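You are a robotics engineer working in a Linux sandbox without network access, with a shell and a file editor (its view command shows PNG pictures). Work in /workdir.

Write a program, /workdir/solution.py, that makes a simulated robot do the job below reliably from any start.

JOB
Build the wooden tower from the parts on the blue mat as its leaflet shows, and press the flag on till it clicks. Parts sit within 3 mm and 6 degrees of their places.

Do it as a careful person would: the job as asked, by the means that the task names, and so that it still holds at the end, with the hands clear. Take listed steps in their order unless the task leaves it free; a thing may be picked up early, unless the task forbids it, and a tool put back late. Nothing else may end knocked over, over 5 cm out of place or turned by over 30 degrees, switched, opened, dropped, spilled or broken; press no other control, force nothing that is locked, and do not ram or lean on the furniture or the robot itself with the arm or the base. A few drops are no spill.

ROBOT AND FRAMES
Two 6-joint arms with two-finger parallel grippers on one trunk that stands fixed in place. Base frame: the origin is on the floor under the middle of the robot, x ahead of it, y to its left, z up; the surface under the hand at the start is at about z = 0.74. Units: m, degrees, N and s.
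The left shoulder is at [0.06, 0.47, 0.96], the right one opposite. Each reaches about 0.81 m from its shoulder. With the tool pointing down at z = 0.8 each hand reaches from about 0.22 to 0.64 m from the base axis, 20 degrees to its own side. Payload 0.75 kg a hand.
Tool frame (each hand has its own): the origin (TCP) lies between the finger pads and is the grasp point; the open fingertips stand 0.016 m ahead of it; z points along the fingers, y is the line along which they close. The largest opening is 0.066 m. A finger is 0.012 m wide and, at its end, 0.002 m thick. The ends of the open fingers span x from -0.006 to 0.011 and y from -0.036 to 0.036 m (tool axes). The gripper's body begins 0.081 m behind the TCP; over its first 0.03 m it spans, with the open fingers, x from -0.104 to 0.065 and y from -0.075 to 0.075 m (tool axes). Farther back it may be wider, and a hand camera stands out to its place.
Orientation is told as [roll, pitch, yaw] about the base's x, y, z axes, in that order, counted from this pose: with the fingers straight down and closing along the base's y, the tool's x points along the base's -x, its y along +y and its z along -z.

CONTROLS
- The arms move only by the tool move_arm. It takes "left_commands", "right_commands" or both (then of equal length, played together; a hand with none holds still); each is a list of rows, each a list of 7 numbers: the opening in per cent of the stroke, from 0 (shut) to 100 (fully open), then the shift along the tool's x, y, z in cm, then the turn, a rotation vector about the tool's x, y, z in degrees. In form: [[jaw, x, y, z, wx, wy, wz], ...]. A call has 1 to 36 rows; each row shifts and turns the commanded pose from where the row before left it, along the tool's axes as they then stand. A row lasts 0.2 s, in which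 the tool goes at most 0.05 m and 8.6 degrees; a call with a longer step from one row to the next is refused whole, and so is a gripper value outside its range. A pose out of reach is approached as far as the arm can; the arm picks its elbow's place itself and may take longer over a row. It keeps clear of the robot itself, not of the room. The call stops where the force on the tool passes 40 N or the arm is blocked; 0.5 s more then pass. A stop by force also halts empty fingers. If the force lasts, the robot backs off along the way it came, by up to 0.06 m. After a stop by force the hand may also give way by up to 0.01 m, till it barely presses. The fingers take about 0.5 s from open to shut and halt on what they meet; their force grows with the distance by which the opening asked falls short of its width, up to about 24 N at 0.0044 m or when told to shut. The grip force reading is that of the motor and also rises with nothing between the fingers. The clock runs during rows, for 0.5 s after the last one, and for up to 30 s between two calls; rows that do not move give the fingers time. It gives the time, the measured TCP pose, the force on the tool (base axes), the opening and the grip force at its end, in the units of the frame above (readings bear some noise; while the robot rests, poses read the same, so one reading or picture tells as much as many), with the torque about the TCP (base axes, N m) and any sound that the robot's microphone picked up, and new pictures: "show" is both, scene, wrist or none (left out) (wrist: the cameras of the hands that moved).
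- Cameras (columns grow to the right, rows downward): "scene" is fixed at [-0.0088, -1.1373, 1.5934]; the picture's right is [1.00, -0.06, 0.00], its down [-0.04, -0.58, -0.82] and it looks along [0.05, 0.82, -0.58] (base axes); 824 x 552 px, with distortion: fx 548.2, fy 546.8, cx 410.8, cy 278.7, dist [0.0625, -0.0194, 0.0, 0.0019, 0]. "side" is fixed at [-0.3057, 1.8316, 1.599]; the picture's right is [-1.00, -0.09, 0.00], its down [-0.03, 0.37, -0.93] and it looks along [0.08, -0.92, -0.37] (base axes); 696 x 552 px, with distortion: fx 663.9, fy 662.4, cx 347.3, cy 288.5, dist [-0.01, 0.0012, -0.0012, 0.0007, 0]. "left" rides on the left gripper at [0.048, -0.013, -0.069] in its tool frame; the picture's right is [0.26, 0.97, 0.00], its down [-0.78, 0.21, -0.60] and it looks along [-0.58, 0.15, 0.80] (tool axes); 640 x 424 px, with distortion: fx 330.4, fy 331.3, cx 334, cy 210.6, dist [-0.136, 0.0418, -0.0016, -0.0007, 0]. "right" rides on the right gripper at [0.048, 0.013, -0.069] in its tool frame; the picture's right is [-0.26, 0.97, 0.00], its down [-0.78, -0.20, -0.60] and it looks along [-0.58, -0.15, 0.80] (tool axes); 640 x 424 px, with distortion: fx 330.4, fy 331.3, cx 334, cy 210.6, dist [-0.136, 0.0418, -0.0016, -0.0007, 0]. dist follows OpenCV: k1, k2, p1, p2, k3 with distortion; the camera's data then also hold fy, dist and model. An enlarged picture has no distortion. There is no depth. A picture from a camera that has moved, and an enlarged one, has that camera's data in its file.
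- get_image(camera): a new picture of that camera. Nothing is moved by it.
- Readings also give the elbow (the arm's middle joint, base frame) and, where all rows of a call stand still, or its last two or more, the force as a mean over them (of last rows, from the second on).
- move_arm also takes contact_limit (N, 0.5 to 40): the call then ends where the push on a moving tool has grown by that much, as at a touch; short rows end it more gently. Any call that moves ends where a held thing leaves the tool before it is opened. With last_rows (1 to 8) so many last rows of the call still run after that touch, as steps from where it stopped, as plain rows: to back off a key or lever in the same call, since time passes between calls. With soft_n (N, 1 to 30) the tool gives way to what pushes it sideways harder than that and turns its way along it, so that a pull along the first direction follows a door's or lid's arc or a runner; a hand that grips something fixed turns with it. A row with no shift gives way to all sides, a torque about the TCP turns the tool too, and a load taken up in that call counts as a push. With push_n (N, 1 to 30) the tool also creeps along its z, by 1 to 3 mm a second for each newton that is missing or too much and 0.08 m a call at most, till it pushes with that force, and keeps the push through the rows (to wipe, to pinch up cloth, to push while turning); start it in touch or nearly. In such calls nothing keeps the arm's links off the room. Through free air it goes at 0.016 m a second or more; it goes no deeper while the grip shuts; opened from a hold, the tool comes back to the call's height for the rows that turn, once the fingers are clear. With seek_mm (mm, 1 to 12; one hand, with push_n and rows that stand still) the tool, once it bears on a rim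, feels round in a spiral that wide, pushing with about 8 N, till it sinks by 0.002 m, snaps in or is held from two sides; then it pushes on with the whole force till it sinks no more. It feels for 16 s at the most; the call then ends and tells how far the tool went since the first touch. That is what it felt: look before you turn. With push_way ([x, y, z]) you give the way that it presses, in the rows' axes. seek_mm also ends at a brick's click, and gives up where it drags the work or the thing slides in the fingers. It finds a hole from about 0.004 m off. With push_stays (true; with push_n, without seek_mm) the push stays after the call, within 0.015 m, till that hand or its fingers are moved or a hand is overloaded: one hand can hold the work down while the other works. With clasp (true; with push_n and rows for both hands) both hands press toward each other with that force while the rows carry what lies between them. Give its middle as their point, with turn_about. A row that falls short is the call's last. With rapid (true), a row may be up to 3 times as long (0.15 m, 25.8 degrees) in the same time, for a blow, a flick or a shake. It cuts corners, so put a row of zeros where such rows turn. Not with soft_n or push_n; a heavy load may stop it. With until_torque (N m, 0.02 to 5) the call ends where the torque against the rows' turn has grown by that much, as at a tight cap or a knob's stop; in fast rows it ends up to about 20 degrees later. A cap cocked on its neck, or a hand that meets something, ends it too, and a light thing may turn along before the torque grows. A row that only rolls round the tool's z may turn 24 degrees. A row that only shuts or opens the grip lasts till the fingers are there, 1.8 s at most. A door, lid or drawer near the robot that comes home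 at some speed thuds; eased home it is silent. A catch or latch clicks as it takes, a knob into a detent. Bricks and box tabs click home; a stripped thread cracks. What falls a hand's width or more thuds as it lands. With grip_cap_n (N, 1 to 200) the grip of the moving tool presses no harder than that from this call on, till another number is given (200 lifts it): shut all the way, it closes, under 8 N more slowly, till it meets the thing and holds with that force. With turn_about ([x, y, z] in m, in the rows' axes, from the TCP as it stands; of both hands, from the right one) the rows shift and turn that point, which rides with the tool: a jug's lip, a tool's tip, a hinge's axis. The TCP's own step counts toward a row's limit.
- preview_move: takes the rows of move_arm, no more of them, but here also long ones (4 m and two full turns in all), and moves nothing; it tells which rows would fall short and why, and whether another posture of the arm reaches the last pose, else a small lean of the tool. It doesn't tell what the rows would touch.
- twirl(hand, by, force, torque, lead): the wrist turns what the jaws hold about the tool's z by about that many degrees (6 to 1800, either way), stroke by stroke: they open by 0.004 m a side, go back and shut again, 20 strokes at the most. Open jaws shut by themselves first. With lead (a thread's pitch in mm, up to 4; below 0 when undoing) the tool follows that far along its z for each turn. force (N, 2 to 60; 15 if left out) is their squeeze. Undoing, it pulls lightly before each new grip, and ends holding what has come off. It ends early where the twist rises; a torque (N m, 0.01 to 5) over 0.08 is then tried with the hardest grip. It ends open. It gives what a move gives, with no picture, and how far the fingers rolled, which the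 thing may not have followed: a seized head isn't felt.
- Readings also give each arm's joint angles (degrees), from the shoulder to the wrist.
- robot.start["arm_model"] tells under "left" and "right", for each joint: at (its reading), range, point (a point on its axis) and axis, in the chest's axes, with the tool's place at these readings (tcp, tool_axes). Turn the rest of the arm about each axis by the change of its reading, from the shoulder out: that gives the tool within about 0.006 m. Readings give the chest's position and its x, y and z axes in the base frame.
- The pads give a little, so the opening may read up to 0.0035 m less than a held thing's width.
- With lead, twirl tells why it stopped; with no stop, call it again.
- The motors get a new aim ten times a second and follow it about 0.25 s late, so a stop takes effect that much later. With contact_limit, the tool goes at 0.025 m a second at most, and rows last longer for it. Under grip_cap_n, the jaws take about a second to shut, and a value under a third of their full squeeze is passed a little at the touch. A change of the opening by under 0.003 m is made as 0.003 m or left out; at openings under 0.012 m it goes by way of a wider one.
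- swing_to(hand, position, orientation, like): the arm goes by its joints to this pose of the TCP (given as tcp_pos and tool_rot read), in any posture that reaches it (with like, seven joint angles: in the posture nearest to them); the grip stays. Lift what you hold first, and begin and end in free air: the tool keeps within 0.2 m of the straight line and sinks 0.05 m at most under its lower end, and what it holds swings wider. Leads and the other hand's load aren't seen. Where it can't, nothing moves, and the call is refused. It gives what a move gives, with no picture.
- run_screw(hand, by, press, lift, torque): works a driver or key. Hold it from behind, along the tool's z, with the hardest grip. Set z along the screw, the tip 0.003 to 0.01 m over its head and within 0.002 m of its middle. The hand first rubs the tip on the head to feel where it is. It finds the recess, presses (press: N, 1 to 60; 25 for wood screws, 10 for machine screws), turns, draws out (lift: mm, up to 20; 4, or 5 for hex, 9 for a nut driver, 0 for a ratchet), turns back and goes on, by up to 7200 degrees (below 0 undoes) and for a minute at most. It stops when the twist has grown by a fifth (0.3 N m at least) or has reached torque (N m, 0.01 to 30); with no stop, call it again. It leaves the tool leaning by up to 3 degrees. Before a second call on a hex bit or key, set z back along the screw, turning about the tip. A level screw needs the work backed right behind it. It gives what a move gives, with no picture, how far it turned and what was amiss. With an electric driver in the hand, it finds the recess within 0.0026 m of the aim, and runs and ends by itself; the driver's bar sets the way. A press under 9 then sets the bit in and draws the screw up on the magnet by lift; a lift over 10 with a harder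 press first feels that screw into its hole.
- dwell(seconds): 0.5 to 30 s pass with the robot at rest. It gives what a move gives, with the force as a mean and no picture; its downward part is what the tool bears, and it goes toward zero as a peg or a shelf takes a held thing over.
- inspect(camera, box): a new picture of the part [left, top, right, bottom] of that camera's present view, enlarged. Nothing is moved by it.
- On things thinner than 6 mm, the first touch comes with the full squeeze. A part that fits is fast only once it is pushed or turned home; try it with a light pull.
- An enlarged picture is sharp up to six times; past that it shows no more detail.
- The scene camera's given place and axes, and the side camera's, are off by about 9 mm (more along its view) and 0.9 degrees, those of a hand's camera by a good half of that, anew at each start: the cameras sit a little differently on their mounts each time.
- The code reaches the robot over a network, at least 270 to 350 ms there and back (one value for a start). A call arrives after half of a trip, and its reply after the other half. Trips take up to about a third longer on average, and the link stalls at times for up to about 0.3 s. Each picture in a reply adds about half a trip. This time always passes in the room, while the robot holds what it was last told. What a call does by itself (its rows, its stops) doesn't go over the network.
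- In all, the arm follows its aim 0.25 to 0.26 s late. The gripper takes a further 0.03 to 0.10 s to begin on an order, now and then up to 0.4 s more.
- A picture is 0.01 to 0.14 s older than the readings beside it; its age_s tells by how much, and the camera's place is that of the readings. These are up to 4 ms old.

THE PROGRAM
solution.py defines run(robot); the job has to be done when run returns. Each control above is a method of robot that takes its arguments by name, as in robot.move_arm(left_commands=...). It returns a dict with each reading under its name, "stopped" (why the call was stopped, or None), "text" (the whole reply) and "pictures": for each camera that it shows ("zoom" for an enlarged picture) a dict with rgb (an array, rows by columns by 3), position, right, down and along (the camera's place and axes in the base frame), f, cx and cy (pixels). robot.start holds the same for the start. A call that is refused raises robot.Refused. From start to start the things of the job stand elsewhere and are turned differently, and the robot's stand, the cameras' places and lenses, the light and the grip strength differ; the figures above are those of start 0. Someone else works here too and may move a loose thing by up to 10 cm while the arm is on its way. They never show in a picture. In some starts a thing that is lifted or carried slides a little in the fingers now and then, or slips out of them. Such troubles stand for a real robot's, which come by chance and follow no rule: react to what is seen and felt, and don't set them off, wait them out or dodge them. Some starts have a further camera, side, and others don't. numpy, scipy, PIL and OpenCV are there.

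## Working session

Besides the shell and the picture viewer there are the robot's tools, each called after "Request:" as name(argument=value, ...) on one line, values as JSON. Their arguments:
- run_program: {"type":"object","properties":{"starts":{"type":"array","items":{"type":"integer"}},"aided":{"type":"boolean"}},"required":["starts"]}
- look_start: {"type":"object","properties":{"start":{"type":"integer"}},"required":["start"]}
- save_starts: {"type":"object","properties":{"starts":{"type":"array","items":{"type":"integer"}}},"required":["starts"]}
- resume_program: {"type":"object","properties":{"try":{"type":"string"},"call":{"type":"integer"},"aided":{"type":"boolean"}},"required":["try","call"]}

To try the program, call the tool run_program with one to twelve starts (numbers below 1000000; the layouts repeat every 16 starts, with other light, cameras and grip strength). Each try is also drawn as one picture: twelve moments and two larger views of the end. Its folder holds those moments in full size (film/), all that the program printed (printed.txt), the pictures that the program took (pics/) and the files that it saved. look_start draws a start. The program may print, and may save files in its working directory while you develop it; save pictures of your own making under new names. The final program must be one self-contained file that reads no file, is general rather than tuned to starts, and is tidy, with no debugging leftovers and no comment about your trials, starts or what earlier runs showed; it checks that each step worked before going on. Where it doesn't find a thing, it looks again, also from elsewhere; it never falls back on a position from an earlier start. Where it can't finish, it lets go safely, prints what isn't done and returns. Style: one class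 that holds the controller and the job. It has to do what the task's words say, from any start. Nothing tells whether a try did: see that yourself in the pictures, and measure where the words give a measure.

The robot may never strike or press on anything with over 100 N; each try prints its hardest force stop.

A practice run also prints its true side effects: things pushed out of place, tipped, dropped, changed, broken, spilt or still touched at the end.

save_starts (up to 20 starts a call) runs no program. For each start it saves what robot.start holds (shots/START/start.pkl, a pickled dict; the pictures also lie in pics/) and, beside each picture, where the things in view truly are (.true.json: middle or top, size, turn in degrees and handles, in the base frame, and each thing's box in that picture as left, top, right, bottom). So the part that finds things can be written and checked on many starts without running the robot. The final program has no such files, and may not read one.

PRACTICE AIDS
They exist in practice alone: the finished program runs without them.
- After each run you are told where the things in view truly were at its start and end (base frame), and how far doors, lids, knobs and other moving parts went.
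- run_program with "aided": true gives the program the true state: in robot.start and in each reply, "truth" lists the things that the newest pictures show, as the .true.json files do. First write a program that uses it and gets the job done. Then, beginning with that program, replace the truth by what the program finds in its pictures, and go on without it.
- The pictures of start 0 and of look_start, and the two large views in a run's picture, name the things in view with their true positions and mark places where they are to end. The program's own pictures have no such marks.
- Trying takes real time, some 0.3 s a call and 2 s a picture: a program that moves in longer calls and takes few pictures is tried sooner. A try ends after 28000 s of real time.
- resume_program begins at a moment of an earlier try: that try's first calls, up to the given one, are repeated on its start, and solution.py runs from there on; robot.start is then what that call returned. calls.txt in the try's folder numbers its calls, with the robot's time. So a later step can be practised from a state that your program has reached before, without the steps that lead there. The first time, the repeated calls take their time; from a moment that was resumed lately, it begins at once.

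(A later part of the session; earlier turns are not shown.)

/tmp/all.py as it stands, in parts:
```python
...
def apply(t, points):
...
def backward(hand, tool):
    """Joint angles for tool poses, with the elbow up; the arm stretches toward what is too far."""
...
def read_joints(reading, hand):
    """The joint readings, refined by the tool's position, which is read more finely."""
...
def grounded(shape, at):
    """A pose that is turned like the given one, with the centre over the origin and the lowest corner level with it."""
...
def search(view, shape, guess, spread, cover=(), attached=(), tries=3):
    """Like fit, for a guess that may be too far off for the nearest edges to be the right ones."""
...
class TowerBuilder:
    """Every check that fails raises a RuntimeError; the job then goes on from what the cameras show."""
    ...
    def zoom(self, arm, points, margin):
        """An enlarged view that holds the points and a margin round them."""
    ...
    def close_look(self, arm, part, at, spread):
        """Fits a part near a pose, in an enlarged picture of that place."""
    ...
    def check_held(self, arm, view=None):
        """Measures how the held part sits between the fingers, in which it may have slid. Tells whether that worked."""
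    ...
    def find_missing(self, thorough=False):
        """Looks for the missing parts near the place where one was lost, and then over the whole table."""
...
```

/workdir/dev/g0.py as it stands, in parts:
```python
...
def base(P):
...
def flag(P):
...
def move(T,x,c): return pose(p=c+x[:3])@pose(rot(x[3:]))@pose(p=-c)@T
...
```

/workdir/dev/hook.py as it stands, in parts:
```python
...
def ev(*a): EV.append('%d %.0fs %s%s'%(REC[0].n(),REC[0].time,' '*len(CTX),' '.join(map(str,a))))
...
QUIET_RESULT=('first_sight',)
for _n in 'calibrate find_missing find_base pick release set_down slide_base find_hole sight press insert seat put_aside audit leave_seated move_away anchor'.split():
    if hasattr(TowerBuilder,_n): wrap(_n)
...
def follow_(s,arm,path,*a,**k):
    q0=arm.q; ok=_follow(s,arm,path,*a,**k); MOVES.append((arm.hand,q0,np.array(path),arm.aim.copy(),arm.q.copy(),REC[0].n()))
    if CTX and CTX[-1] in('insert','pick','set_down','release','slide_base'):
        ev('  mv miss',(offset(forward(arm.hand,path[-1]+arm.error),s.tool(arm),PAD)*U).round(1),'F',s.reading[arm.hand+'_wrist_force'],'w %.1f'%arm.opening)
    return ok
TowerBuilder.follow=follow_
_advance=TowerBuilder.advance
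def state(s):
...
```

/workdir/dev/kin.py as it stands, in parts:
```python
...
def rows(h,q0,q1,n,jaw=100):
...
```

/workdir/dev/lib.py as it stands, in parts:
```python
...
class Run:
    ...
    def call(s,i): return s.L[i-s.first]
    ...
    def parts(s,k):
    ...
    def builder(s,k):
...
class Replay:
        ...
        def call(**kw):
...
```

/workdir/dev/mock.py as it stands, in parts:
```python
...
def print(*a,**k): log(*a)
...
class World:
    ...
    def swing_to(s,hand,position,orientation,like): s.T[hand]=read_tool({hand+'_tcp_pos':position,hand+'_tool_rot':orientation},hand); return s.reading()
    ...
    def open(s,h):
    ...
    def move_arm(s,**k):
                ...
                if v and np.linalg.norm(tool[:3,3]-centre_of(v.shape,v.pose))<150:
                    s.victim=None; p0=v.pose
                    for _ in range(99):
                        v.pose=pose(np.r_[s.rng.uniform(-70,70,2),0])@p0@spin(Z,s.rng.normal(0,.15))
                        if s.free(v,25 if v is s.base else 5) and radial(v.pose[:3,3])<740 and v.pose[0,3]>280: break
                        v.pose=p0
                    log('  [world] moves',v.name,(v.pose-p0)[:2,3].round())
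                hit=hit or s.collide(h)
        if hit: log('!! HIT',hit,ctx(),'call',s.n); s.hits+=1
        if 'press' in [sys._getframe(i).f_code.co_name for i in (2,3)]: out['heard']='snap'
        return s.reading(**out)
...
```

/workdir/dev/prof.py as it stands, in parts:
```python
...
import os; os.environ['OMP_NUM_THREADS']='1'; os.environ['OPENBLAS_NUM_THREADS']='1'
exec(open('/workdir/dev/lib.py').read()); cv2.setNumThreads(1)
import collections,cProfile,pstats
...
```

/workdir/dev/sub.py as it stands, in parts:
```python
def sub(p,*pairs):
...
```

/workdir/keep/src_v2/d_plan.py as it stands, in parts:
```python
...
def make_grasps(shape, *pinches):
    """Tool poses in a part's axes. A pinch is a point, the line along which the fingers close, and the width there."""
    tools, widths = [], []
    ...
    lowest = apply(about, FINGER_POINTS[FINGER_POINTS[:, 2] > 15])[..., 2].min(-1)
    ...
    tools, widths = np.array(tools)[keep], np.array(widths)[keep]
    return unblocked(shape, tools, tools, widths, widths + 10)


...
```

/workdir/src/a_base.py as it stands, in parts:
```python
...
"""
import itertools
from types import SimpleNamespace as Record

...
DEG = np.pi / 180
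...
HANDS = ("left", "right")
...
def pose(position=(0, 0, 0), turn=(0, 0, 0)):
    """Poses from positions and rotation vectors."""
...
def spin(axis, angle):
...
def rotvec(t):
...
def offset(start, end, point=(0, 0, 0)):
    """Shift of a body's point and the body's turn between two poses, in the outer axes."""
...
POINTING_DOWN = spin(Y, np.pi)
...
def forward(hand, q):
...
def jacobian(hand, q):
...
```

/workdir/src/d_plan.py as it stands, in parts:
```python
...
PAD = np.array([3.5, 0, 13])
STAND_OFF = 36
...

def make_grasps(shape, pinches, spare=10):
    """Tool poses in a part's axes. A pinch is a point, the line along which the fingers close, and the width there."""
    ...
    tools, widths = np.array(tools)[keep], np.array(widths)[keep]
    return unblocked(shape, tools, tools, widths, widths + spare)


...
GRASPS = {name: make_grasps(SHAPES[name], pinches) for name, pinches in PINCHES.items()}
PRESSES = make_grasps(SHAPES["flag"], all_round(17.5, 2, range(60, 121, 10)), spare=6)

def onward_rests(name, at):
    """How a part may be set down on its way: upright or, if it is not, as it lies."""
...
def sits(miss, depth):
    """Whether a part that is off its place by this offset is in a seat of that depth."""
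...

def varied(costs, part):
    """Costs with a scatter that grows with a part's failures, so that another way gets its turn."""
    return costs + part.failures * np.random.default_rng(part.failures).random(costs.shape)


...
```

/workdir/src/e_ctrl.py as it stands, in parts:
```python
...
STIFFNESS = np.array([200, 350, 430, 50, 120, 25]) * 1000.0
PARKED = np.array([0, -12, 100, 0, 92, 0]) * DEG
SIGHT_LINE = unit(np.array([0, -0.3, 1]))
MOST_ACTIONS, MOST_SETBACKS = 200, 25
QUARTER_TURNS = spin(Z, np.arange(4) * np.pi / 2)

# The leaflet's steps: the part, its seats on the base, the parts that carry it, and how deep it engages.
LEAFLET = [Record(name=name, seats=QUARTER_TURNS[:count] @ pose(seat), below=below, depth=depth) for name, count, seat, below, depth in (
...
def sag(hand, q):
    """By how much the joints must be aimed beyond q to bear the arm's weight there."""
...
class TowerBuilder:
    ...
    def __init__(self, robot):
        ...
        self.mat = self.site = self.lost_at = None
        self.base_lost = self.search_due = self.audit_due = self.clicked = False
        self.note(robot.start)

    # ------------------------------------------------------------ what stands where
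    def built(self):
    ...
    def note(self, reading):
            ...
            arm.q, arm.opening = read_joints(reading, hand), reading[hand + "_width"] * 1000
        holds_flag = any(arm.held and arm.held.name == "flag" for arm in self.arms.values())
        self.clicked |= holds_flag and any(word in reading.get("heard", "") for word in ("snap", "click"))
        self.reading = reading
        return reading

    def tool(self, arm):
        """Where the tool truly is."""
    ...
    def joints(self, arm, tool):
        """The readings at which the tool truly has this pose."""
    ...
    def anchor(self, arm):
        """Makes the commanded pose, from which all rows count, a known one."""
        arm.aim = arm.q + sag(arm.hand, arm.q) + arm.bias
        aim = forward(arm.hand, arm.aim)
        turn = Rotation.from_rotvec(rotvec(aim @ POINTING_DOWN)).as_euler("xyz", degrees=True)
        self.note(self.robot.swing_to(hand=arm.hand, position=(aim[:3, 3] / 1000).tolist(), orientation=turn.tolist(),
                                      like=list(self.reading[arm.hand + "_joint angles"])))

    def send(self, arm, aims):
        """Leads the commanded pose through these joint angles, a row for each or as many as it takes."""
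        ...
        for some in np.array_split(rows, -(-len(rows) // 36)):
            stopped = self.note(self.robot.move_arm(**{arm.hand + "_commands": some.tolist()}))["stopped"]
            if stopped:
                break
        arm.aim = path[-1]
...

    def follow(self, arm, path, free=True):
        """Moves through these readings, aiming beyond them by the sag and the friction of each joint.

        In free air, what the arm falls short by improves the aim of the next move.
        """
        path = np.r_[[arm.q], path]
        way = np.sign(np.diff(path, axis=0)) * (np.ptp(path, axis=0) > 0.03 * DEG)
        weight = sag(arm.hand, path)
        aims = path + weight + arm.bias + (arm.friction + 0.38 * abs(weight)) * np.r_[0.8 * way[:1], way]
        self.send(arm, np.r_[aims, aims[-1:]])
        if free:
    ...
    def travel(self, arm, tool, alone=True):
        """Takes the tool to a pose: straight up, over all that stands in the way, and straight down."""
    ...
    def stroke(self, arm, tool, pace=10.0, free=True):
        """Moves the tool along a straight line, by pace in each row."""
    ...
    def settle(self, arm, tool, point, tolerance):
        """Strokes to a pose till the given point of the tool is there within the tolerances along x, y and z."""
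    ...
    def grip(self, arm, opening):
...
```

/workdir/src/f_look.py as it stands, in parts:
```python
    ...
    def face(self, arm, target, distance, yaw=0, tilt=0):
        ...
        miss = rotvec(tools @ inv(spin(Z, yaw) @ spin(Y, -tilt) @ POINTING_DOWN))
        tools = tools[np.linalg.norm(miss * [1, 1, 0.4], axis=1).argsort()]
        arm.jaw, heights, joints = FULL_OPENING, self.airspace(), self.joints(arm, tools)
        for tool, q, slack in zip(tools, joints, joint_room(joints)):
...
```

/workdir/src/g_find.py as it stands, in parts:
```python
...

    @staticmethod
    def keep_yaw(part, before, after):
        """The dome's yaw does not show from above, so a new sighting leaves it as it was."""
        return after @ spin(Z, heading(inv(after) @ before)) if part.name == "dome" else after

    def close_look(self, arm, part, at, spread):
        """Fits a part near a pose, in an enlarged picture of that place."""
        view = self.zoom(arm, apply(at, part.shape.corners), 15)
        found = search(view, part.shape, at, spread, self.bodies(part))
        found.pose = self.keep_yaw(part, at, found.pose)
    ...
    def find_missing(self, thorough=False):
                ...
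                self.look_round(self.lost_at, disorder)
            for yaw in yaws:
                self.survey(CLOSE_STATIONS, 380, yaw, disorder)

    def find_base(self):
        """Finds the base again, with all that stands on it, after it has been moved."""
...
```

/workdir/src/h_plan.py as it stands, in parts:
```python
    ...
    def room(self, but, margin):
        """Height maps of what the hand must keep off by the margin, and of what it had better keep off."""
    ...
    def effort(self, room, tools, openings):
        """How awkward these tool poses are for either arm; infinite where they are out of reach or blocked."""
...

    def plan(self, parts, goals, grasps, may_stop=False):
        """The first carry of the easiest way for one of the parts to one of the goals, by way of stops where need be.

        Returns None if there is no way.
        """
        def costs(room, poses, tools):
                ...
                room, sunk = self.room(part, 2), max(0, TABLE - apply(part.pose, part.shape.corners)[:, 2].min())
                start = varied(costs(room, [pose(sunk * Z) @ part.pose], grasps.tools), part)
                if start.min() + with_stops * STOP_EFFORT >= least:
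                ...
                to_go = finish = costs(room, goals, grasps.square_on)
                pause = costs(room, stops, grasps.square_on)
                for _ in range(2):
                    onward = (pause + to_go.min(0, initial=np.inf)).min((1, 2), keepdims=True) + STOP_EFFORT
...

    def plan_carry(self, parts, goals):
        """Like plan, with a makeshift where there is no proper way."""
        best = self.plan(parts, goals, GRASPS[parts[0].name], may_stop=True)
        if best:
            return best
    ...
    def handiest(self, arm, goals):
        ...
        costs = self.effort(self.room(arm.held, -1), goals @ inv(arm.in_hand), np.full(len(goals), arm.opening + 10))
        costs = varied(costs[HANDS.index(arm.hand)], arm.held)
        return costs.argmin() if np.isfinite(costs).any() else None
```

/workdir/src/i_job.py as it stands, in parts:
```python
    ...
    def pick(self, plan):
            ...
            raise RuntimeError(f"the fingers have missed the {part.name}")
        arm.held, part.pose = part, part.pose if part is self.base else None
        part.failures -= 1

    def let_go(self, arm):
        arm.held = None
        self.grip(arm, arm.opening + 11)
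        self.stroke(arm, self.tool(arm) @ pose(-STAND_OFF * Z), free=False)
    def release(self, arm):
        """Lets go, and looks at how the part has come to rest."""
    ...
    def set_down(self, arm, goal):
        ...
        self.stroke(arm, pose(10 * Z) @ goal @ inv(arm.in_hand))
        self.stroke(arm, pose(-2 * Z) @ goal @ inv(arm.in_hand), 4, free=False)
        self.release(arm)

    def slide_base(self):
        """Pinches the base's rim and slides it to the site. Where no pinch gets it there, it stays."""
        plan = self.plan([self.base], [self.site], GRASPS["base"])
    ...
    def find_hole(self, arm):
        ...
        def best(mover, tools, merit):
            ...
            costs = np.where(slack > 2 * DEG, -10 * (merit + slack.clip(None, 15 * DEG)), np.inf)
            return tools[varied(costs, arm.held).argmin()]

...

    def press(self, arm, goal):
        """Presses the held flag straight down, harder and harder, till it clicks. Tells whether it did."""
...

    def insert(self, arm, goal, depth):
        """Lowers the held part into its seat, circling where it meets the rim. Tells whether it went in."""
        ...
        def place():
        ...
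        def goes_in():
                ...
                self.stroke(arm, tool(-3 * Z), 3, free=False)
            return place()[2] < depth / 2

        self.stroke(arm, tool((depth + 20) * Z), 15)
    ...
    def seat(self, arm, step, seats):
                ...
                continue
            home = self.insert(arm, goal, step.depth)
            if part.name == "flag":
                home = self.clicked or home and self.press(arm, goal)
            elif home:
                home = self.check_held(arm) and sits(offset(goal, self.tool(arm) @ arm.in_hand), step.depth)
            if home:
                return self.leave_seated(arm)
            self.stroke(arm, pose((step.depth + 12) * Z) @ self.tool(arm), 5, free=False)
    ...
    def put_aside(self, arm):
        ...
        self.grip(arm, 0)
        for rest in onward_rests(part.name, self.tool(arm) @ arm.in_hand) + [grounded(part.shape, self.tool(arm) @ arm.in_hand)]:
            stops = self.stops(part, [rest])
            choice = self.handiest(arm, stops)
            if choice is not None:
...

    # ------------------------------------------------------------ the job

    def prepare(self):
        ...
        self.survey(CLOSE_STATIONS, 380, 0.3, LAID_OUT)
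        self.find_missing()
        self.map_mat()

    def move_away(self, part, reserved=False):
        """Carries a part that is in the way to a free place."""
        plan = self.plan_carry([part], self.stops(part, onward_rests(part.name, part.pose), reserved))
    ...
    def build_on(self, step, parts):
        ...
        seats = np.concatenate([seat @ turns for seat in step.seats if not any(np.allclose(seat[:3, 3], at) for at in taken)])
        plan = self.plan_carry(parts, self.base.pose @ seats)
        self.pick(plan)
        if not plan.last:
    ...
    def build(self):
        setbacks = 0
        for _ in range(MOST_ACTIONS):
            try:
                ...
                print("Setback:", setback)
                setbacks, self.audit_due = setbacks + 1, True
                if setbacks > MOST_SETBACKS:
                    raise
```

```bash
cd /workdir; python3 dev/press.py 22.32 22.33 22.34 22.35 22.37 22.40 22.43 22.47 2>&1 | cut -c1-420
```

```text
22.32 right tilt 49 0.0,1.5,0.6/6 0.5,0.3,0.1/2 0.6,0.1,-0.1/6 0.8,-0.6,-0.8/10 1.7,-1.0,-1.9/11*
22.33 right tilt 58 0.7,2.2,2.3/5 1.5,0.4,2.0/6 1.8,-0.1,1.8/8 1.7,-0.5,1.5/11 1.7,-0.9,1.3/15 2.2,-2.9,-1.4/15 2.2,-2.5,-4.1/17 2.2,-2.0,-4.1/22 2.2,-2.0,-4.3/26 1.9,-1.6,-4.5/28 2.1,-1.7,-4.5/32 2.5,-1.2,-4.8/35 3.1,-0.3,-3.7/0 5.4,0.5,13.1/-1
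22.33 right tilt 53 2.6,0.4,2.0/6 1.4,-0.3,1.5/4 1.0,-0.3,1.4/8 1.1,-0.3,1.4/12 0.1,-0.6,1.2/12 0.4,-0.2,1.0/18 0.2,-0.3,0.9/20 -0.2,-0.8,0.7/19 -0.2,-1.0,0.6/24 -0.0,-1.2,0.3/26 0.5,-1.0,-0.3/32 0.5,-1.1,-0.4/35 0.5,-1.0,1.1/-2 1.5,-0.8,17.5/-5
22.34 right tilt 59 -0.6,-0.3,-1.9/4 -0.9,-0.8,-3.5/1 -1.1,-0.7,-3.8/7 -0.8,-0.2,-4.0/10 -1.0,-0.6,-4.4/11 -1.1,-0.4,-4.6/14 -1.9,0.2,-5.3/19 -1.7,-0.1,-5.4/17 -1.7,0.0,-5.6/21 -1.7,-0.1,-5.7/25 -1.5,0.2,-6.0/28 -1.6,0.3,-6.3/31 -1.7,0.1,-6.4/32 -1.5,-0.1,-5.3/1
22.35 right tilt 48 -1.2,0.6,0.4/2 -0.7,-1.1,0.3/0 0.2,-1.5,-0.1/6 0.4,-1.6,-0.4/9 1.1,-1.9,-0.8/12 2.1,-2.2,-1.5/18 1.3,-2.3,-5.2/15*
22.37 right tilt 59 -0.5,1.3,0.7/4 0.3,0.2,-0.0/3 1.1,-0.0,0.1/7 1.3,-1.5,-1.4/8*
22.40 right tilt 49 1.3,1.5,-0.1/6 -0.7,0.1,-0.3/1 -1.1,0.4,-0.4/8 -1.1,0.0,-0.7/9 -1.3,-0.0,-1.2/12 -1.9,0.2,-1.7/16 -3.0,0.6,-2.9/15*
22.43 left tilt 59 1.0,0.0,-1.3/7 -0.4,1.1,-1.7/4 -0.8,0.8,-1.9/8 -1.3,-0.3,-2.6/12 -2.3,0.1,-4.6/13*
22.47 right tilt 59 -0.9,1.1,-1.1/5 -0.2,0.0,-1.7/4 -0.5,-0.7,-1.9/6 -0.0,-1.3,-2.2/10 0.1,-1.6,-3.0/13 0.7,-2.4,-4.2/17 0.1,-2.5,-4.3/18 0.3,-1.4,-4.8/23 0.2,-1.4,-5.1/25 0.1,-1.5,-5.3/28 -0.2,-1.7,-5.3/31 -0.2,-1.9,-5.4/33 0.0,-1.9,-5.6/38 -0.6,-1.7,-4.1/-2
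22.47 right tilt 58 -0.3,0.0,-0.6/5 -0.6,-0.5,-1.2/4 -0.3,-0.4,-1.4/7 -0.4,-0.5,-1.6/10 -0.4,-0.7,-1.7/13 -0.5,-0.5,-1.9/15 -0.7,-0.8,-1.8/16 -0.6,-0.8,-1.9/22 -0.7,-0.9,-2.0/23 -0.6,-0.8,-2.0/27 -0.7,-0.8,-2.1/31 -0.6,-0.8,-2.3/33 -0.5,-0.7,-2.3/37 -0.8,-0.4,-1.0/-1
```

```bash
cd /workdir; cat dev/sub.py; cat dev/mk.sh; cat > /tmp/e1.py <<'E'
import sys; sys.path.insert(0,'/workdir/dev')
from sub import sub
sub('src/e_ctrl.py',
('''        self.base_lost = self.search_due = self.audit_due = self.clicked = False
''','''        self.base_lost = self.search_due = self.audit_due = self.clicked = False
        self.setbacks = 0
'''),
('''        holds_flag = any(arm.held and arm.held.name == "flag" for arm in self.arms.values())
        self.clicked |= holds_flag and any(word in reading.get("heard", "") for word in ("snap", "click"))
''','''        flag_is_due = all(part.seat is not None for part in self.parts[:-1])
        self.clicked |= flag_is_due and any(word in reading.get("heard", "") for word in ("snap", "click"))
'''),
('''        """Makes the commanded pose, from which all rows count, a known one."""
        arm.aim = arm.q + sag(arm.hand, arm.q) + arm.bias
        aim = forward(arm.hand, arm.aim)
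        turn = Rotation.from_rotvec(rotvec(aim @ POINTING_DOWN)).as_euler("xyz", degrees=True)
        self.note(self.robot.swing_to(hand=arm.hand, position=(aim[:3, 3] / 1000).tolist(), orientation=turn.tolist(),
                                      like=list(self.reading[arm.hand + "_joint angles"])))
''','''        """Makes the commanded pose, from which all rows count, a known one: the present pose, or one close by."""
        for share in (0, 0.02, 0.05, 0.12):
            arm.aim = arm.q + sag(arm.hand, arm.q) + arm.bias + share * (PARKED - arm.q)
            aim, like = forward(arm.hand, arm.aim), list(self.reading[arm.hand + "_joint angles"])
            turn = Rotation.from_rotvec(rotvec(aim @ POINTING_DOWN)).as_euler("xyz", degrees=True)
            with contextlib.suppress(self.robot.Refused):
                return self.note(self.robot.swing_to(hand=arm.hand, position=(aim[:3, 3] / 1000).tolist(),
                                                     orientation=turn.tolist(), like=like))
        raise LookupError(f"the {arm.hand} arm is stuck")

    def play(self, arm, rows):
        """Plays rows of move_arm. Returns the reason if they were not carried out as given."""
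        try:
            reading = self.note(self.robot.move_arm(**{arm.hand + "_commands": rows.tolist()}))
        except self.robot.Refused as refusal:
            return f"refused: {refusal}"
        return reading["stopped"] or ("a pose is out of reach" if "out of reach" in reading["text"] else None)
'''),
('''            stopped = self.note(self.robot.move_arm(**{arm.hand + "_commands": some.tolist()}))["stopped"]
            if stopped:
''','''            if stopped := self.play(arm, some):
'''))
sub('src/a_base.py',('import itertools\n','import contextlib\nimport itertools\n'))
sub('src/d_plan.py',
('''def varied(costs, part):
    """Costs with a scatter that grows with a part's failures, so that another way gets its turn."""
    return costs + part.failures * np.random.default_rng(part.failures).random(costs.shape)
''','''def varied(costs, failures):
    """Costs with a scatter that grows with the number of failures, so that another way gets its turn."""
    return costs + min(failures, 8) * np.random.default_rng(failures).random(costs.shape)
'''))
sub('src/f_look.py',
('''        tools = tools[np.linalg.norm(miss * [1, 1, 0.4], axis=1).argsort()]
''','''        tools = tools[varied(np.linalg.norm(miss * [20, 20, 8], axis=1), self.setbacks).argsort()]
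'''))
sub('src/h_plan.py',
('''    def plan(self, parts, goals, grasps, may_stop=False):
        """The first carry of the easiest way for one of the parts to one of the goals, by way of stops where need be.

        Returns None if there is no way.
''','''    def plan(self, parts, goals, grasps, may_stop=False, yaws=()):
        """The first carry of the easiest way for one of the parts to one of the goals, by way of stops where need be.

        The way has to serve also with the goals turned by any of the yaws. Returns None if there is no way.
'''),
('grasps.tools), part)','grasps.tools), part.failures)'),
('''                pause = costs(room, stops, grasps.square_on)
''','''                for yaw in yaws:
                    to_go = finish = np.maximum(finish, costs(room, goals @ spin(Z, yaw), grasps.square_on).min(0))
                pause = costs(room, stops, grasps.square_on)
'''),
('''    def plan_carry(self, parts, goals):
        """Like plan, with a makeshift where there is no proper way."""
        best = self.plan(parts, goals, GRASPS[parts[0].name], may_stop=True)
''','''    def plan_carry(self, parts, goals, yaws=()):
        """Like plan, with a makeshift where there is no proper way."""
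        grasps = GRASPS[parts[0].name]
        best = yaws and self.plan(parts, goals, grasps, True, yaws) or self.plan(parts, goals, grasps, True)
'''),
('costs[HANDS.index(arm.hand)], arm.held)','costs[HANDS.index(arm.hand)], arm.held.failures)'))
s=open('src/i_job.py').read()
a=s.index('    def press(self'); b=s.index('    def insert(self'); s=s[:a]+s[b:]; open('src/i_job.py','w').write(s)
sub('src/i_job.py',
('''        arm.held, part.pose = part, part.pose if part is self.base else None
''','''        arm.held, arm.taken_from, part.pose = part, part.pose, part.pose if part is self.base else None
'''),
('''4, free=False)
        self.release(arm)
''','''4, free=False)
        if (self.tool(arm) @ arm.in_hand - goal)[2, 3] > 6:
            raise RuntimeError(f"the {arm.held.name} does not come down on the table")
        self.release(arm)
'''),
('varied(costs, arm.held).argmin()','varied(costs, arm.held.failures).argmin()'),
('''            home = self.insert(arm, goal, step.depth)
            if part.name == "flag":
                home = self.clicked or home and self.press(arm, goal)
            elif home:
                home = self.check_held(arm) and sits(offset(goal, self.tool(arm) @ arm.in_hand), step.depth)
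            if home:
''','''            home = self.insert(arm, goal, step.depth) and self.check_held(arm)
            if self.clicked or home and sits(offset(goal, self.tool(arm) @ arm.in_hand), step.depth):
'''),
('''            return place()[2] < depth / 2
''','''            return place()[2] < depth / 2 or self.clicked
'''),
('''        for rest in onward_rests(part.name, self.tool(arm) @ arm.in_hand) + [grounded(part.shape, self.tool(arm) @ arm.in_hand)]:
            stops = self.stops(part, [rest])
''','''        for at in (np.eye(4), arm.taken_from, POINTING_DOWN @ arm.in_hand):
            stops = self.stops(part, [grounded(part.shape, at)])
'''),
('''    # ------------------------------------------------------------ the job
''','''    def press(self, arm, tool):
        """Presses the fingertips straight down at this pose, harder and harder, till something clicks or gives way."""
        for force in range(4, 64, 4):
            miss, slope = offset(self.tool(arm), tool), jacobian(arm.hand, arm.q)
            if self.clicked or miss[2] > 7 or self.reading[arm.hand + "_wrist_force"][2] > HARDEST_PRESS:
                break
            torque = slope.T @ np.r_[-force * Z, np.cross(tool[:3, :3] @ PAD, -force * Z)]
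            step = np.linalg.solve(slope, miss * [1, 1, 0, 1, 1, 1]) + torque / STIFFNESS
            self.send(arm, [arm.q + sag(arm.hand, arm.q) + arm.bias + step] * 3)

    def press_flag(self):
        """Sets the fingertips on the flag's foot, on either side of its pole, and presses it home."""
        flag, self.audit_due = self.parts[-1], True
        at, flag.failures = self.base.pose @ flag.seat, flag.failures + 1
        costs = varied(self.effort(self.room(flag, 2), at @ PRESSES.tools, PRESSES.openings), flag.failures - 1)
        if np.isinf(costs.min()):
            raise LookupError("the flag cannot be reached")
        hand, k = np.unravel_index(costs.argmin(), costs.shape)
        arm, over, stand_off = self.arms[HANDS[hand]], PRESSES.tools[k], PRESSES.tools[k] @ pose(-STAND_OFF * Z)
        arm.jaw = 30
        self.travel(arm, at @ stand_off)
        found = self.close_look(arm, flag, at, [3, 3, 2, 0.015, 0.015, 0.05])
        if found.score < 0.55:
            raise RuntimeError("the flag is not where it was")
        self.stroke(arm, found.pose @ over @ pose(-12 * Z))
        self.settle(arm, found.pose @ over, PAD, [1, 1, 1.5])
        self.grip(arm, PRESSES.openings[k])
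        self.stroke(arm, pose(-4 * Z) @ found.pose @ over, 2, free=False)
        self.press(arm, pose(-3 * Z) @ found.pose @ over)
        self.stroke(arm, found.pose @ over, 2, free=False)
        self.grip(arm, 30)
        self.stroke(arm, found.pose @ stand_off, free=False)
        if not self.clicked:
            raise RuntimeError("the flag does not click")

    # ------------------------------------------------------------ the job
'''),
('''        plan = self.plan_carry(parts, self.base.pose @ seats)
''','''        plan = self.plan_carry(parts, self.base.pose @ seats, HOLE_YAWS if step.name == "dome" else ())
'''),
('''            self.find_missing()
        else:
''','''            self.find_missing()
        elif self.built() == self.parts:
            self.press_flag()
        else:
'''),
('''        setbacks = 0
''',''),
('''                setbacks, self.audit_due = setbacks + 1, True
                if setbacks > MOST_SETBACKS:
''','''                self.setbacks, self.audit_due = self.setbacks + 1, True
                if self.setbacks > MOST_SETBACKS:
'''))
sub('src/e_ctrl.py',('MOST_ACTIONS, MOST_SETBACKS = 200, 25\n','MOST_ACTIONS, MOST_SETBACKS = 200, 25\nHARDEST_PRESS = 31\nHOLE_YAWS = [degrees * DEG for degrees in range(15, 90, 15)]\n'))
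E
python3 /tmp/e1.py; grep -n "varied(" src/*.py
```

```text
def sub(p,*pairs):
    p='/workdir/src/'+p if '/' not in p else p
    s=open(p).read()
    for a,b in pairs:
        assert a in s,(p,a); s=s.replace(a,b)
    open(p,'w').write(s)
#!/bin/bash
# usage: mk.sh (final) | mk.sh dbg | mk.sh dbg extra.py... 
cd /workdir
if [ -z "$1" ]; then cat src/[a-z]_*.py > solution.py; else shift; cat src/[a-z]_*.py dev/hook.py "$@" > solution.py; fi
python3 -c "import ast;ast.parse(open('solution.py').read())" && wc -l solution.py
src/d_plan.py:125:def varied(costs, failures):
src/f_look.py:33:        tools = tools[varied(np.linalg.norm(miss * [20, 20, 8], axis=1), self.setbacks).argsort()]
src/h_plan.py:75:                start = varied(costs(room, [pose(sunk * Z) @ part.pose], grasps.tools), part.failures)
src/h_plan.py:121:        costs = varied(costs[HANDS.index(arm.hand)], arm.held.failures)
src/i_job.py:67:            return tools[varied(costs, arm.held.failures).argmin()]
src/i_job.py:212:        costs = varied(self.effort(self.room(flag, 2), at @ PRESSES.tools, PRESSES.openings), flag.failures - 1)
```

```bash
cd /workdir; python3 - <<'E'
import sys; sys.path.insert(0,'/workdir/dev')
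from sub import sub
sub('src/i_job.py',("elif self.built() == self.parts:","elif len(self.built()) == len(self.parts):"))
sub('dev/hook.py',("sight press insert","sight press press_flag insert"),("in('insert','pick',","in('insert','pick','press_flag',"))
sub('dev/hook.py',("_advance=TowerBuilder.advance","""_play=TowerBuilder.play
def play_(s,arm,rows):
    r=_play(s,arm,rows)
    if r: ev('!! stop',r,[l for l in s.reading['text'].split('\\n') if 'reach' in l])
    if CTX and CTX[-1]=='press': ev('  pad',apply(s.tool(arm),PAD[None])[0].round(1),'F',s.reading[arm.hand+'_wrist_force'],'w %.1f'%arm.opening)
    return r
TowerBuilder.play=play_
_advance=TowerBuilder.advance"""))
E
grep -n "CHECKPOINT" runs/022_start47/ev.txt | tail -12; (timeout 280 python3 dev/mock.py 0 1 2>&1 | tail -5) & (timeout 280 python3 dev/mock.py 1 2 2>&1 | tail -5); wait
```

```text
521:514 1526s CHECKPOINT 27 built 14 missing []
548:535 1601s CHECKPOINT 28 built 15 missing []
554:546 1704s CHECKPOINT 29 built 15 missing []
577:564 1754s CHECKPOINT 30 built 16 missing []
583:576 1866s CHECKPOINT 31 built 16 missing []
615:603 1934s CHECKPOINT 32 built 17 missing []
621:614 2042s CHECKPOINT 33 built 17 missing []
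644:631 2092s CHECKPOINT 34 built 18 missing []
650:643 2202s CHECKPOINT 35 built 18 missing []
681:665 2272s CHECKPOINT 36 built 19 missing []
687:677 2384s CHECKPOINT 37 built 19 missing []
754:771 2567s CHECKPOINT 38 built 19 missing []
seed 0 OK picks 23 hits 2 setbacks 1 cpu 61 | !! HIT flag by finger press<press_flag<advance<build call 405 ; !! HIT flag by finger follow<follow<stroke<press_flag call 406
seed 1 OK picks 25 hits 2 setbacks 1 cpu 65 | !! HIT flag by finger press<press_flag<advance<build call 408 ; !! HIT flag by finger follow<follow<stroke<press_flag call 409
```

```bash
cd /workdir; sed -i "s/        if hit: log('!! HIT'/        if hit and not (hit=='flag by finger' and 'press' in ctx()): log('!! HIT'/" dev/mock.py; python3 dev/resume.py 22.47 37
```

```text
1818 solution.py
try 022_start47 call 677
```

Request:
resume_program(try="022_start47", call=677, aided=true)

```text
start 47: the program ran to its end; ended at 2573 s after 65 calls; force stops 0; side effects: none; picture: runs/023_start47/film.png
truly, at the start (base frame, m): tower base middle [0.549, -0.047, 0.747], turned -86.0 degrees; large tower leg middle [0.596, 0.077, 0.773], turned -86.0 degrees; large tower leg middle [0.656, 0.079, 0.773], turned -2.0 degrees; large tower leg middle [0.477, 0.108, 0.773], turned -82.0 degrees; large tower leg middle [0.613, 0.164, 0.773], turned 177.0 degrees; tower arch middle [0.309, -0.06, 0.762], turned -107.0 degrees; tower arch middle [0.663, -0.101, 0.762], turned 103.0 degrees; tower arch middle [0.389, 0.191, 0.762], turned -53.0 degrees; tower arch middle [0.544, 0.135, 0.762], turned 96.0 degrees; large tower deck middle [0.614, -0.238, 0.746], turned 75.0 degrees; small tower leg middle [0.484, 0.223, 0.766], turned -77.0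 degrees; small tower leg middle [0.313, 0.126, 0.766], turned -10.0 degrees; small tower leg middle [0.428, -0.118, 0.766], turned 45.0 degrees; small tower leg middle [0.376, -0.069, 0.766], turned 74.0 degrees; small tower deck middle [0.439, -0.219, 0.746], turned -88.0 degrees; wide tower shaft middle [0.4, 0.061, 0.765], turned -75.0 degrees
truly, at the end (base frame, m): tower base middle [0.364, 0.001, 0.747], turned -90.0 degrees; large tower leg middle [0.408, -0.043, 0.781], turned -90.0 degrees; large tower leg middle [0.408, 0.045, 0.781], turned 0.0 degrees; large tower leg middle [0.32, -0.043, 0.781], turned -180.0 degrees; large tower leg middle [0.32, 0.045, 0.781], turned 90.0 degrees; tower arch middle [0.364, -0.059, 0.769], turned 180.0 degrees; tower arch middle [0.424, 0.001, 0.769], turned -90.0 degrees; tower arch middle [0.364, 0.06, 0.769], turned -180.0 degrees; tower arch middle [0.304, 0.001, 0.769], turned -90.0 degrees; large tower deck middle [0.365, 0.001, 0.814], turned 90.0 degrees; small tower leg middle [0.389, -0.024, 0.841], turned -90.0 degrees; small tower leg middle [0.341, -0.023, 0.841], turned 180.0 degrees; small tower leg middle [0.389, 0.025, 0.841], turned 0.0 degrees; small tower leg middle [0.341, 0.025, 0.841], turned 90.0 degrees; small tower deck middle [0.366, 0.001, 0.867], turned -180.0 degrees; wide tower shaft middle [0.366, 0.001, 0.893], turned 90.0 degrees
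The tower is built and the flag has clicked home.
real 227 s, 66 calls
```

```bash
cd /workdir; cut -c1-200 runs/023_start47/ev.txt
```

```text
677 0s CHECKPOINT 0 built 0 missing 
677 0s CHECKPOINT 1 built 19 missing []
677 0s pick right flag at [ 525. -300.] tilt 31 effort 6.1
678 2392s    mv miss [ 1.8 -1.5  2.7 -0.1 -0.1 -0. ] F [-12.7, -7.2, 1.7] w 23.8
679 2392s   #0 check search flag sc 0.80 seen 1.00 [-3.3 -3.3 -1.1  1.   0.   1.1]
680 2394s    mv miss [ 1.1  0.9  1.3  0.1 -0.1  0.1] F [11.9, 9.0, -4.1] w 23.8
681 2394s   #1 check search flag sc 0.80 seen 1.00 [ 0.1  0.5  0.1  0.1 -0.1 -0. ]
682 2397s    mv miss [ 2.2  0.4  2.3 -0.  -0.2  0.2] F [0.1, 2.3, 3.0] w 23.8
683 2398s    mv miss [ 1.5  0.3  1.8  0.  -0.3  0.2] F [1.4, 1.4, 2.2] w 23.8
684 2400s    mv miss [ 1.   0.2  0.8 -0.1 -0.4 -0.1] F [2.1, 0.3, 3.3] w 23.8
685 2401s seat right flag 
685 2401s  sight right flag [  0.   0. 271.] y180.0
688 2412s    #2 check_held refit flag sc 0.80 seen 0.91 [-0.5  0.8 -0.2  1.2 -0.4 -0.7]
688 2412s   #3 sight search base sc 0.68 seen 0.11 [0.6 0.9 0.7 0.  0.2 0.1]
688 2412s   #4 sight search dome sc 0.72 seen 0.77 [ 0.  -0.1  0.1  0.1 -0.   0.1]
688 2412s   -> [ 367.7    0.8 1011.8] y-179.5
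688 2412s  insert right [ 367.7    0.8 1011.8] y-179.5 6
689 2415s     mv miss [-0.1 -0.2 -0.7  0.1  0.2 -0.1] F [9.6, 6.0, -0.3] w 13.0
690 2416s     mv miss [-0.3  0.8  1.3  0.3  0.3 -0. ] F [1.7, 0.3, 4.6] w 13.0
691 2418s     mv miss [-1.2  0.6  1.1  0.4  0.2  0.1] F [0.7, 1.2, 4.2] w 13.0
692 2419s     mv miss [ 0.3  1.3  1.2  0.3  0.2 -0.3] F [-3.6, -3.8, 0.9] w 13.0
693 2421s     mv miss [ 0.1  0.1  0.2  0.1 -0.2  0.1] F [2.7, 3.5, -0.9] w 13.0
694 2423s     mv miss [ 0.1  0.3  1.1  0.2 -0.2  0.1] F [0.8, 1.4, 1.9] w 13.0
695 2424s     mv miss [-0.1  0.4  1.6  0.2 -0.2  0.1] F [2.1, 1.1, 4.3] w 13.0
695 2424s   -> True
696 2424s   #5 check_held refit flag sc 0.80 seen 0.90 [ 0.   0.  -0.1 -0.  -0.1 -0.1]
696 2424s  leave_seated right
699 2429s   #6 leave_seated search flag sc 0.83 seen 0.99 [-0.1  0.4  0.1  0.1  0.4  0.2]
699 2429s CHECKPOINT 2 built 20 missing []
699 2429s audit
702 2440s    #7 examine search base sc 0.76 seen 0.75 [-1.9  1.5 -1.1  0.1  0.7 -0.3]
705 2453s    #23 examine search base sc 0.73 seen 0.74 [-2.4  0.5  1.5  0.1  0.8 -0. ]
708 2466s    #39 examine search base sc 0.75 seen 0.46 [-2.   1.3 -1.8  0.3  0.4 -0.2]
711 2478s    #46 examine search base sc 0.74 seen 0.48 [-0.3  0.  -0.1 -0.3  0.8 -0.2]
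711 2478s CHECKPOINT 3 built 20 missing []
711 2478s press_flag
712 2488s    mv miss [ 1.1 -2.2  0.7 -0.2 -0.3 -0.1] F [-6.0, -13.0, -5.7] w 29.9
713 2488s  #53 press_flag search flag sc 0.79 seen 1.00 [ 2.  -0.1  0.4  0.2  0.1 -0.5]
714 2491s    mv miss [ 1.4 -0.3  0.  -0.1 -0.2 -0.4] F [1.1, 2.8, 4.5] w 29.9
715 2493s    mv miss [ 1.6  0.   1.6  0.1 -0.3 -0.2] F [0.0, 1.5, 4.8] w 29.9
716 2494s    mv miss [ 0.1  0.3  0.2  0.  -0.1  0.2] F [6.6, 14.8, 3.8] w 29.9
718 2497s    mv miss [ 1.7  0.9  2.   0.3 -0.5  0. ] F [3.3, 8.5, 7.3] w 7.9
718 2497s  press right [ 359.2   -0.9 1037.5] y-169.2
719 2499s     pad [ 369.2    0.4 1028.8] F [-0.9, -2.5, 0.5] w 8.3
720 2500s     pad [ 368.7    0.7 1028.6] F [-0.6, -1.6, 2.3] w 8.3
721 2502s     pad [ 367.8    0.5 1028.3] F [1.2, 2.1, 6.9] w 8.3
722 2503s     pad [ 366.5    1.3 1028.1] F [0.2, 1.9, 9.6] w 8.3
723 2505s     pad [ 364.8    1.3 1026.9] F [-1.1, -3.3, 9.8] w 8.6
724 2506s     pad [ 365.1    2.5 1025.9] F [2.2, 6.6, 17.9] w 8.6
725 2508s   !! ['heard: snap'] None
725 2508s     pad [ 363.4    2.1 1023.6] F [-2.7, -4.7, 13.3] w 8.6
726 2510s    mv miss [ 0.4 -0.   1.4 -0.1 -0.2  0.2] F [-2.3, -3.7, -1.7] w 7.9
728 2514s    mv miss [-0.4 -0.1  0.8 -0.  -0.1  0.2] F [0.6, 1.1, -4.2] w 29.9
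728 2514s CHECKPOINT 4 built 20 missing []
728 2514s audit
732 2528s    #54 examine search base sc 0.75 seen 0.75 [-1.7  1.5 -1.3  0.1  0.7 -0.4]
735 2541s    #70 examine search base sc 0.73 seen 0.74 [-2.7  0.5  1.4  0.   0.8 -0.1]
738 2554s    #86 examine search base sc 0.76 seen 0.46 [-1.3  1.  -3.   0.1  0.6 -0.4]
741 2566s    #93 examine search base sc 0.74 seen 0.49 [ 0.2 -0.1 -0.3 -0.4  0.7 -0.3]
741 2566s CHECKPOINT 5 built 20 missing []
```

View /workdir/runs/023_start47/film.png

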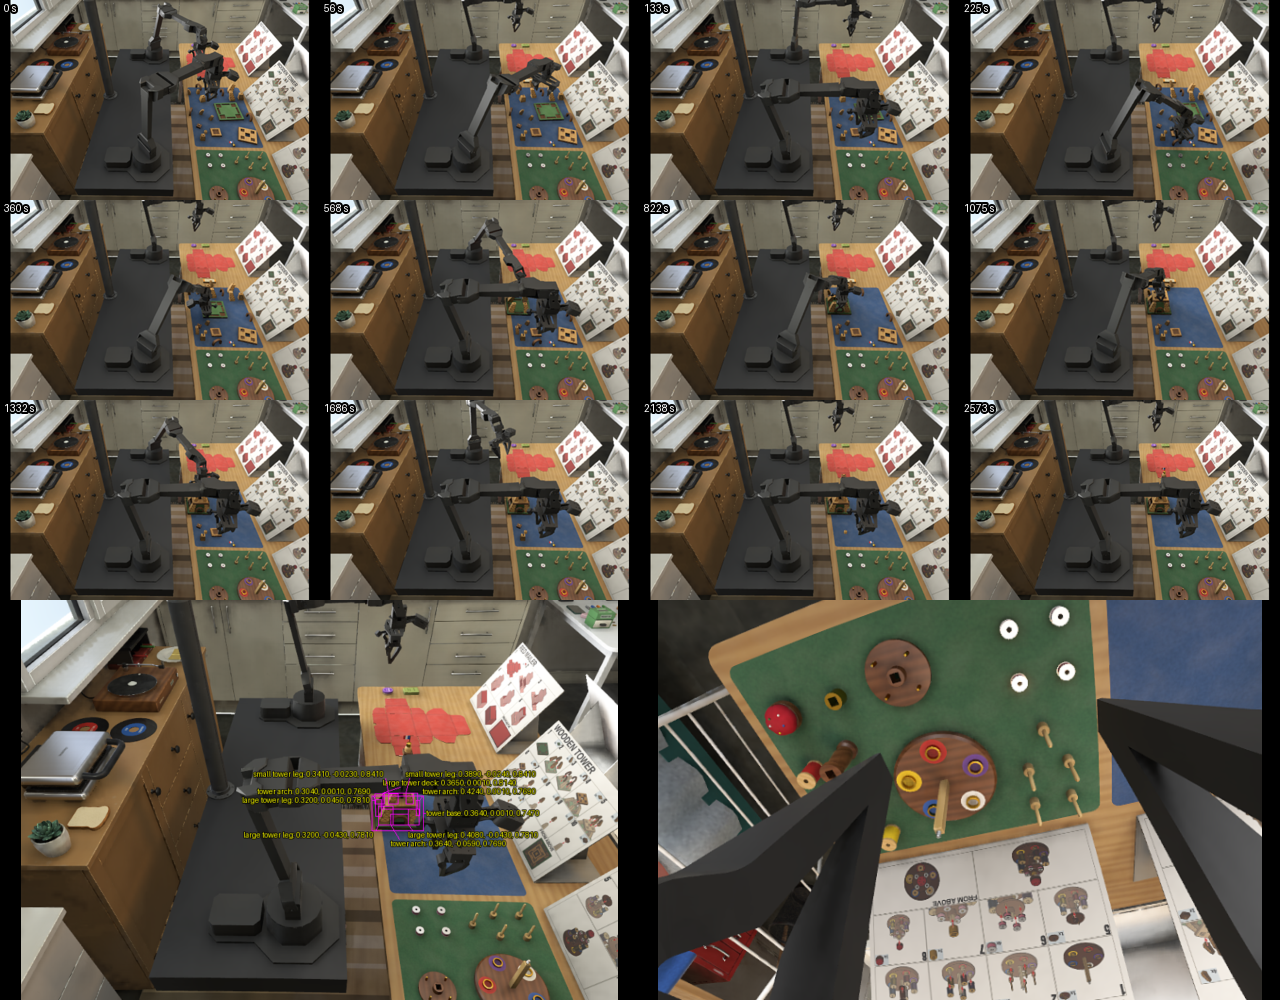

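```bash
cd /workdir; cat > /tmp/t.py <<'E'
exec(open('/workdir/dev/lib.py').read())
R=Run('23'); b=R.builder(3); arm=b.arms['right']
mv=[m for m in R.moves if m[5]==718][0]; aim=forward('right',mv[3]); q0=None
for i in range(718,727):
    n,kw,r=R.call(i)
    if i>718:
        for row in kw['right_commands']: aim=aim@pose(np.array(row[1:4])*10,np.array(row[4:])*DEG)
    q=read_joints(r,'right'); q0=q if q0 is None else q0; a=backward('right',aim)
    print(i,'dq',((q-q0)/DEG).round(2),'aim-q-sag',((a-q-sag('right',q)-arm.bias)/DEG).round(2),r['right_wrist_force'],r['right_ft_torque'])
print((q/DEG).round(1),'fric',(arm.friction/DEG).round(2),'sag',(sag('right',q)/DEG).round(2))
t=forward('right',q); print(t[:3,2].round(2),t[:3,0].round(2))
J=jacobian('right',q); Jp=J[:3]+np.cross(J[3:].T,t[:3,:3]@PAD).T; print((Jp*DEG).round(1))
print('dq per 20N',(Jp.T@(-20*Z)/STIFFNESS/DEG).round(2))
E
python3 /tmp/t.py
```

```text
718 dq [0. 0. 0. 0. 0. 0.] aim-q-sag [-0.35  0.72  0.67  0.36  0.07  0.31] [3.3, 8.5, 7.3] [-0.12, 0.04, 0.09]
719 dq [-0.01 -0.02 -0.09  0.25  0.52 -0.02] aim-q-sag [ 0.06  0.42  0.04  0.71  0.22 -0.27] [-0.9, -2.5, 0.5] [0.11, -0.13, -0.03]
720 dq [ 0.01 -0.01 -0.11  0.37  0.53  0.02] aim-q-sag [ 0.04  0.78  0.28  1.    0.31 -0.3 ] [-0.6, -1.6, 2.3] [0.08, -0.1, 0.02]
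721 dq [ 0.01 -0.04 -0.11  0.62  0.68 -0.02] aim-q-sag [ 0.03  1.16  0.49  1.16  0.24 -0.25] [1.2, 2.1, 6.9] [-0.1, -0.12, 0.02]
722 dq [ 0.02 -0.01 -0.23  1.06  0.76 -0.  ] aim-q-sag [ 0.03  1.5   0.86  1.11  0.22 -0.24] [0.2, 1.9, 9.6] [-0.11, -0.06, -0.05]
723 dq [ 0.01 -0.04 -0.13  1.57  0.86 -0.01] aim-q-sag [ 0.03  1.89  0.99  0.99  0.2  -0.22] [-1.1, -3.3, 9.8] [0.1, -0.05, -0.01]
724 dq [ 0.01 -0.04  0.11  1.58  0.33 -0.01] aim-q-sag [ 0.03  2.24  1.17  1.32  0.64 -0.13] [2.2, 6.6, 17.9] [-0.12, -0.12, 0.01]
725 dq [ 0.03 -0.01  0.3   1.96  0.47 -0.05] aim-q-sag [0.02 2.56 1.39 1.31 0.44 0.01] [-2.7, -4.7, 13.3] [0.18, -0.27, -0.06]
726 dq [ 0.03  0.06 -0.89  0.3   1.16 -0.68] aim-q-sag [ 0.01  0.72 -0.33  0.14  0.09 -0.24] [-2.3, -3.7, -1.7] [-0.03, 0.12, -0.18]
[  66.2   28.    58.4  -25.4   76.8 -123.4] fric [ 0.41  0.26  0.19 -0.01  0.17  0.46] sag [ 0.   -1.2  -0.6  -0.33 -0.06  0.  ]
[ 0.5   0.09 -0.86] [0.84 0.18 0.5 ]
[[-8.2  0.5 -1.1 -2.9 -1.1  0. ]
 [ 5.4  1.2 -2.6  1.4 -3.4 -0.1]
 [ 0.  -9.7 -6.3 -1.6 -1.   0. ]]
dq per 20N [-0.    1.82  0.96  2.09  0.56 -0.  ]
```

```bash
cd /workdir; python3 - <<'E'
import sys; sys.path.insert(0,'/workdir/dev')
from sub import sub
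s=open('src/i_job.py').read()
a=s.index('    def press(self'); b=s.index('    # ------------------------------------------------------------ the job')
s=s[:a]+'''    def press(self, arm):
        """Presses the fingertips straight down, harder and harder, till something clicks or gives way."""
        start, sideways = self.tool(arm), np.zeros(3)
        for force in range(4, 64, 4):
            miss = offset(self.tool(arm), start, PAD)
            if self.clicked or miss[2] > 8 or self.reading[arm.hand + "_wrist_force"][2] > HARDEST_PRESS:
                break
            slope, sideways = jacobian(arm.hand, arm.q), sideways + 0.6 * miss[:3] * [1, 1, 0]
            push = sideways - force * Z
            strain = slope.T @ np.r_[push, np.cross(start[:3, :3] @ PAD, push)] / STIFFNESS
            q = self.joints(arm, pose(-miss[2] * Z) @ start)
            self.send(arm, [self.aims(arm, q, np.tanh(strain / (0.2 * DEG))) + strain] * 3)
        self.follow(arm, [arm.q], free=False)

    def press_flag(self):
        """Pinches the flag's pole, with the fingertips on its foot, and presses it home."""
        flag, self.audit_due = self.parts[-1], True
        at = self.base.pose @ flag.seat
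        costs = varied(self.effort(self.room(flag, 2), at @ PRESSES.tools, PRESSES.openings), self.setbacks)
        if np.isinf(costs.min()):
            raise LookupError("the flag cannot be reached")
        hand, k = np.unravel_index(costs.argmin(), costs.shape)
        arm, pinch = self.arms[HANDS[hand]], PRESSES.tools[k]
        arm.jaw = 30
        self.travel(arm, at @ pinch @ pose(-STAND_OFF * Z))
        found = self.close_look(arm, flag, at, [3, 3, 2, 0.015, 0.015, 0.05])
        if found.score < 0.55:
            raise RuntimeError("the flag is not where it was")
        self.stroke(arm, found.pose @ pinch @ pose(-12 * Z))
        self.settle(arm, found.pose @ pinch, PAD, [1, 1, 1.3])
        self.grip(arm, 0)
        self.press(arm)
        self.let_go(arm, 30)
        if not self.clicked:
            raise RuntimeError("the flag does not click")

'''+s[b:]
open('src/i_job.py','w').write(s)
sub('src/i_job.py',('''    def let_go(self, arm):
        arm.held = None
        self.grip(arm, arm.opening + 11)''','''    def let_go(self, arm, spare=11):
        arm.held = None
        self.grip(arm, arm.opening + spare)'''))
sub('src/e_ctrl.py',('''    def follow(self, arm, path, free=True):
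        """Moves through these readings, aiming beyond them by the sag and the friction of each joint.

        In free air, what the arm falls short by improves the aim of the next move.
        """
''','''    @staticmethod
    def aims(arm, q, way):
        """What to command for these readings: beyond them by the sag, and by the friction of joints going that way."""
        weight = sag(arm.hand, q)
        return q + weight + arm.bias + (arm.friction + 0.38 * abs(weight)) * way

    def follow(self, arm, path, free=True):
        """Moves through these readings. In free air, what the arm falls short by improves the aim of the next move."""
'''),('''        weight = sag(arm.hand, path)
        aims = path + weight + arm.bias + (arm.friction + 0.38 * abs(weight)) * np.r_[0.8 * way[:1], way]
''','''        aims = self.aims(arm, path, np.r_[0.8 * way[:1], way])
'''),('arm.aim = arm.q + sag(arm.hand, arm.q) + arm.bias + share','arm.aim = self.aims(arm, arm.q, 0) + share'))
sub('src/d_plan.py',('range(60, 121, 10)), spare=6)','range(70, 111, 10)))'),
('def make_grasps(shape, pinches, spare=10):','def make_grasps(shape, pinches):'),('widths + spare)','widths + 10)'))
E
cat > /tmp/x.py <<'E'

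_play2=TowerBuilder.play
def play2(s,arm,rows):
    r=_play2(s,arm,rows)
    if CTX and CTX[-1]=='press':
        CTX.append('peek'); f=s.parts[-1]; at=s.base.pose@f.seat
        v=s.zoom(arm,np.r_[apply(at,f.shape.corners),apply(at@pose(-30*Z),f.shape.corners)],15)
        a=search(v,f.shape,at,[3,3,2,.03,.03,.05]); c=s.parts[-3]; b=search(v,c.shape,s.base.pose@c.seat,[3,3,2,.02,.02,.03]); CTX.pop()
    return r
TowerBuilder.play=play2
E
python3 - <<'E'
exec(open('/workdir/dev/lib.py').read()); print(len(PRESSES.tools))
E
python3 dev/resume.py 22.47 37 /tmp/x.py
```

```text
170
1831 solution.py
try 022_start47 call 677
```

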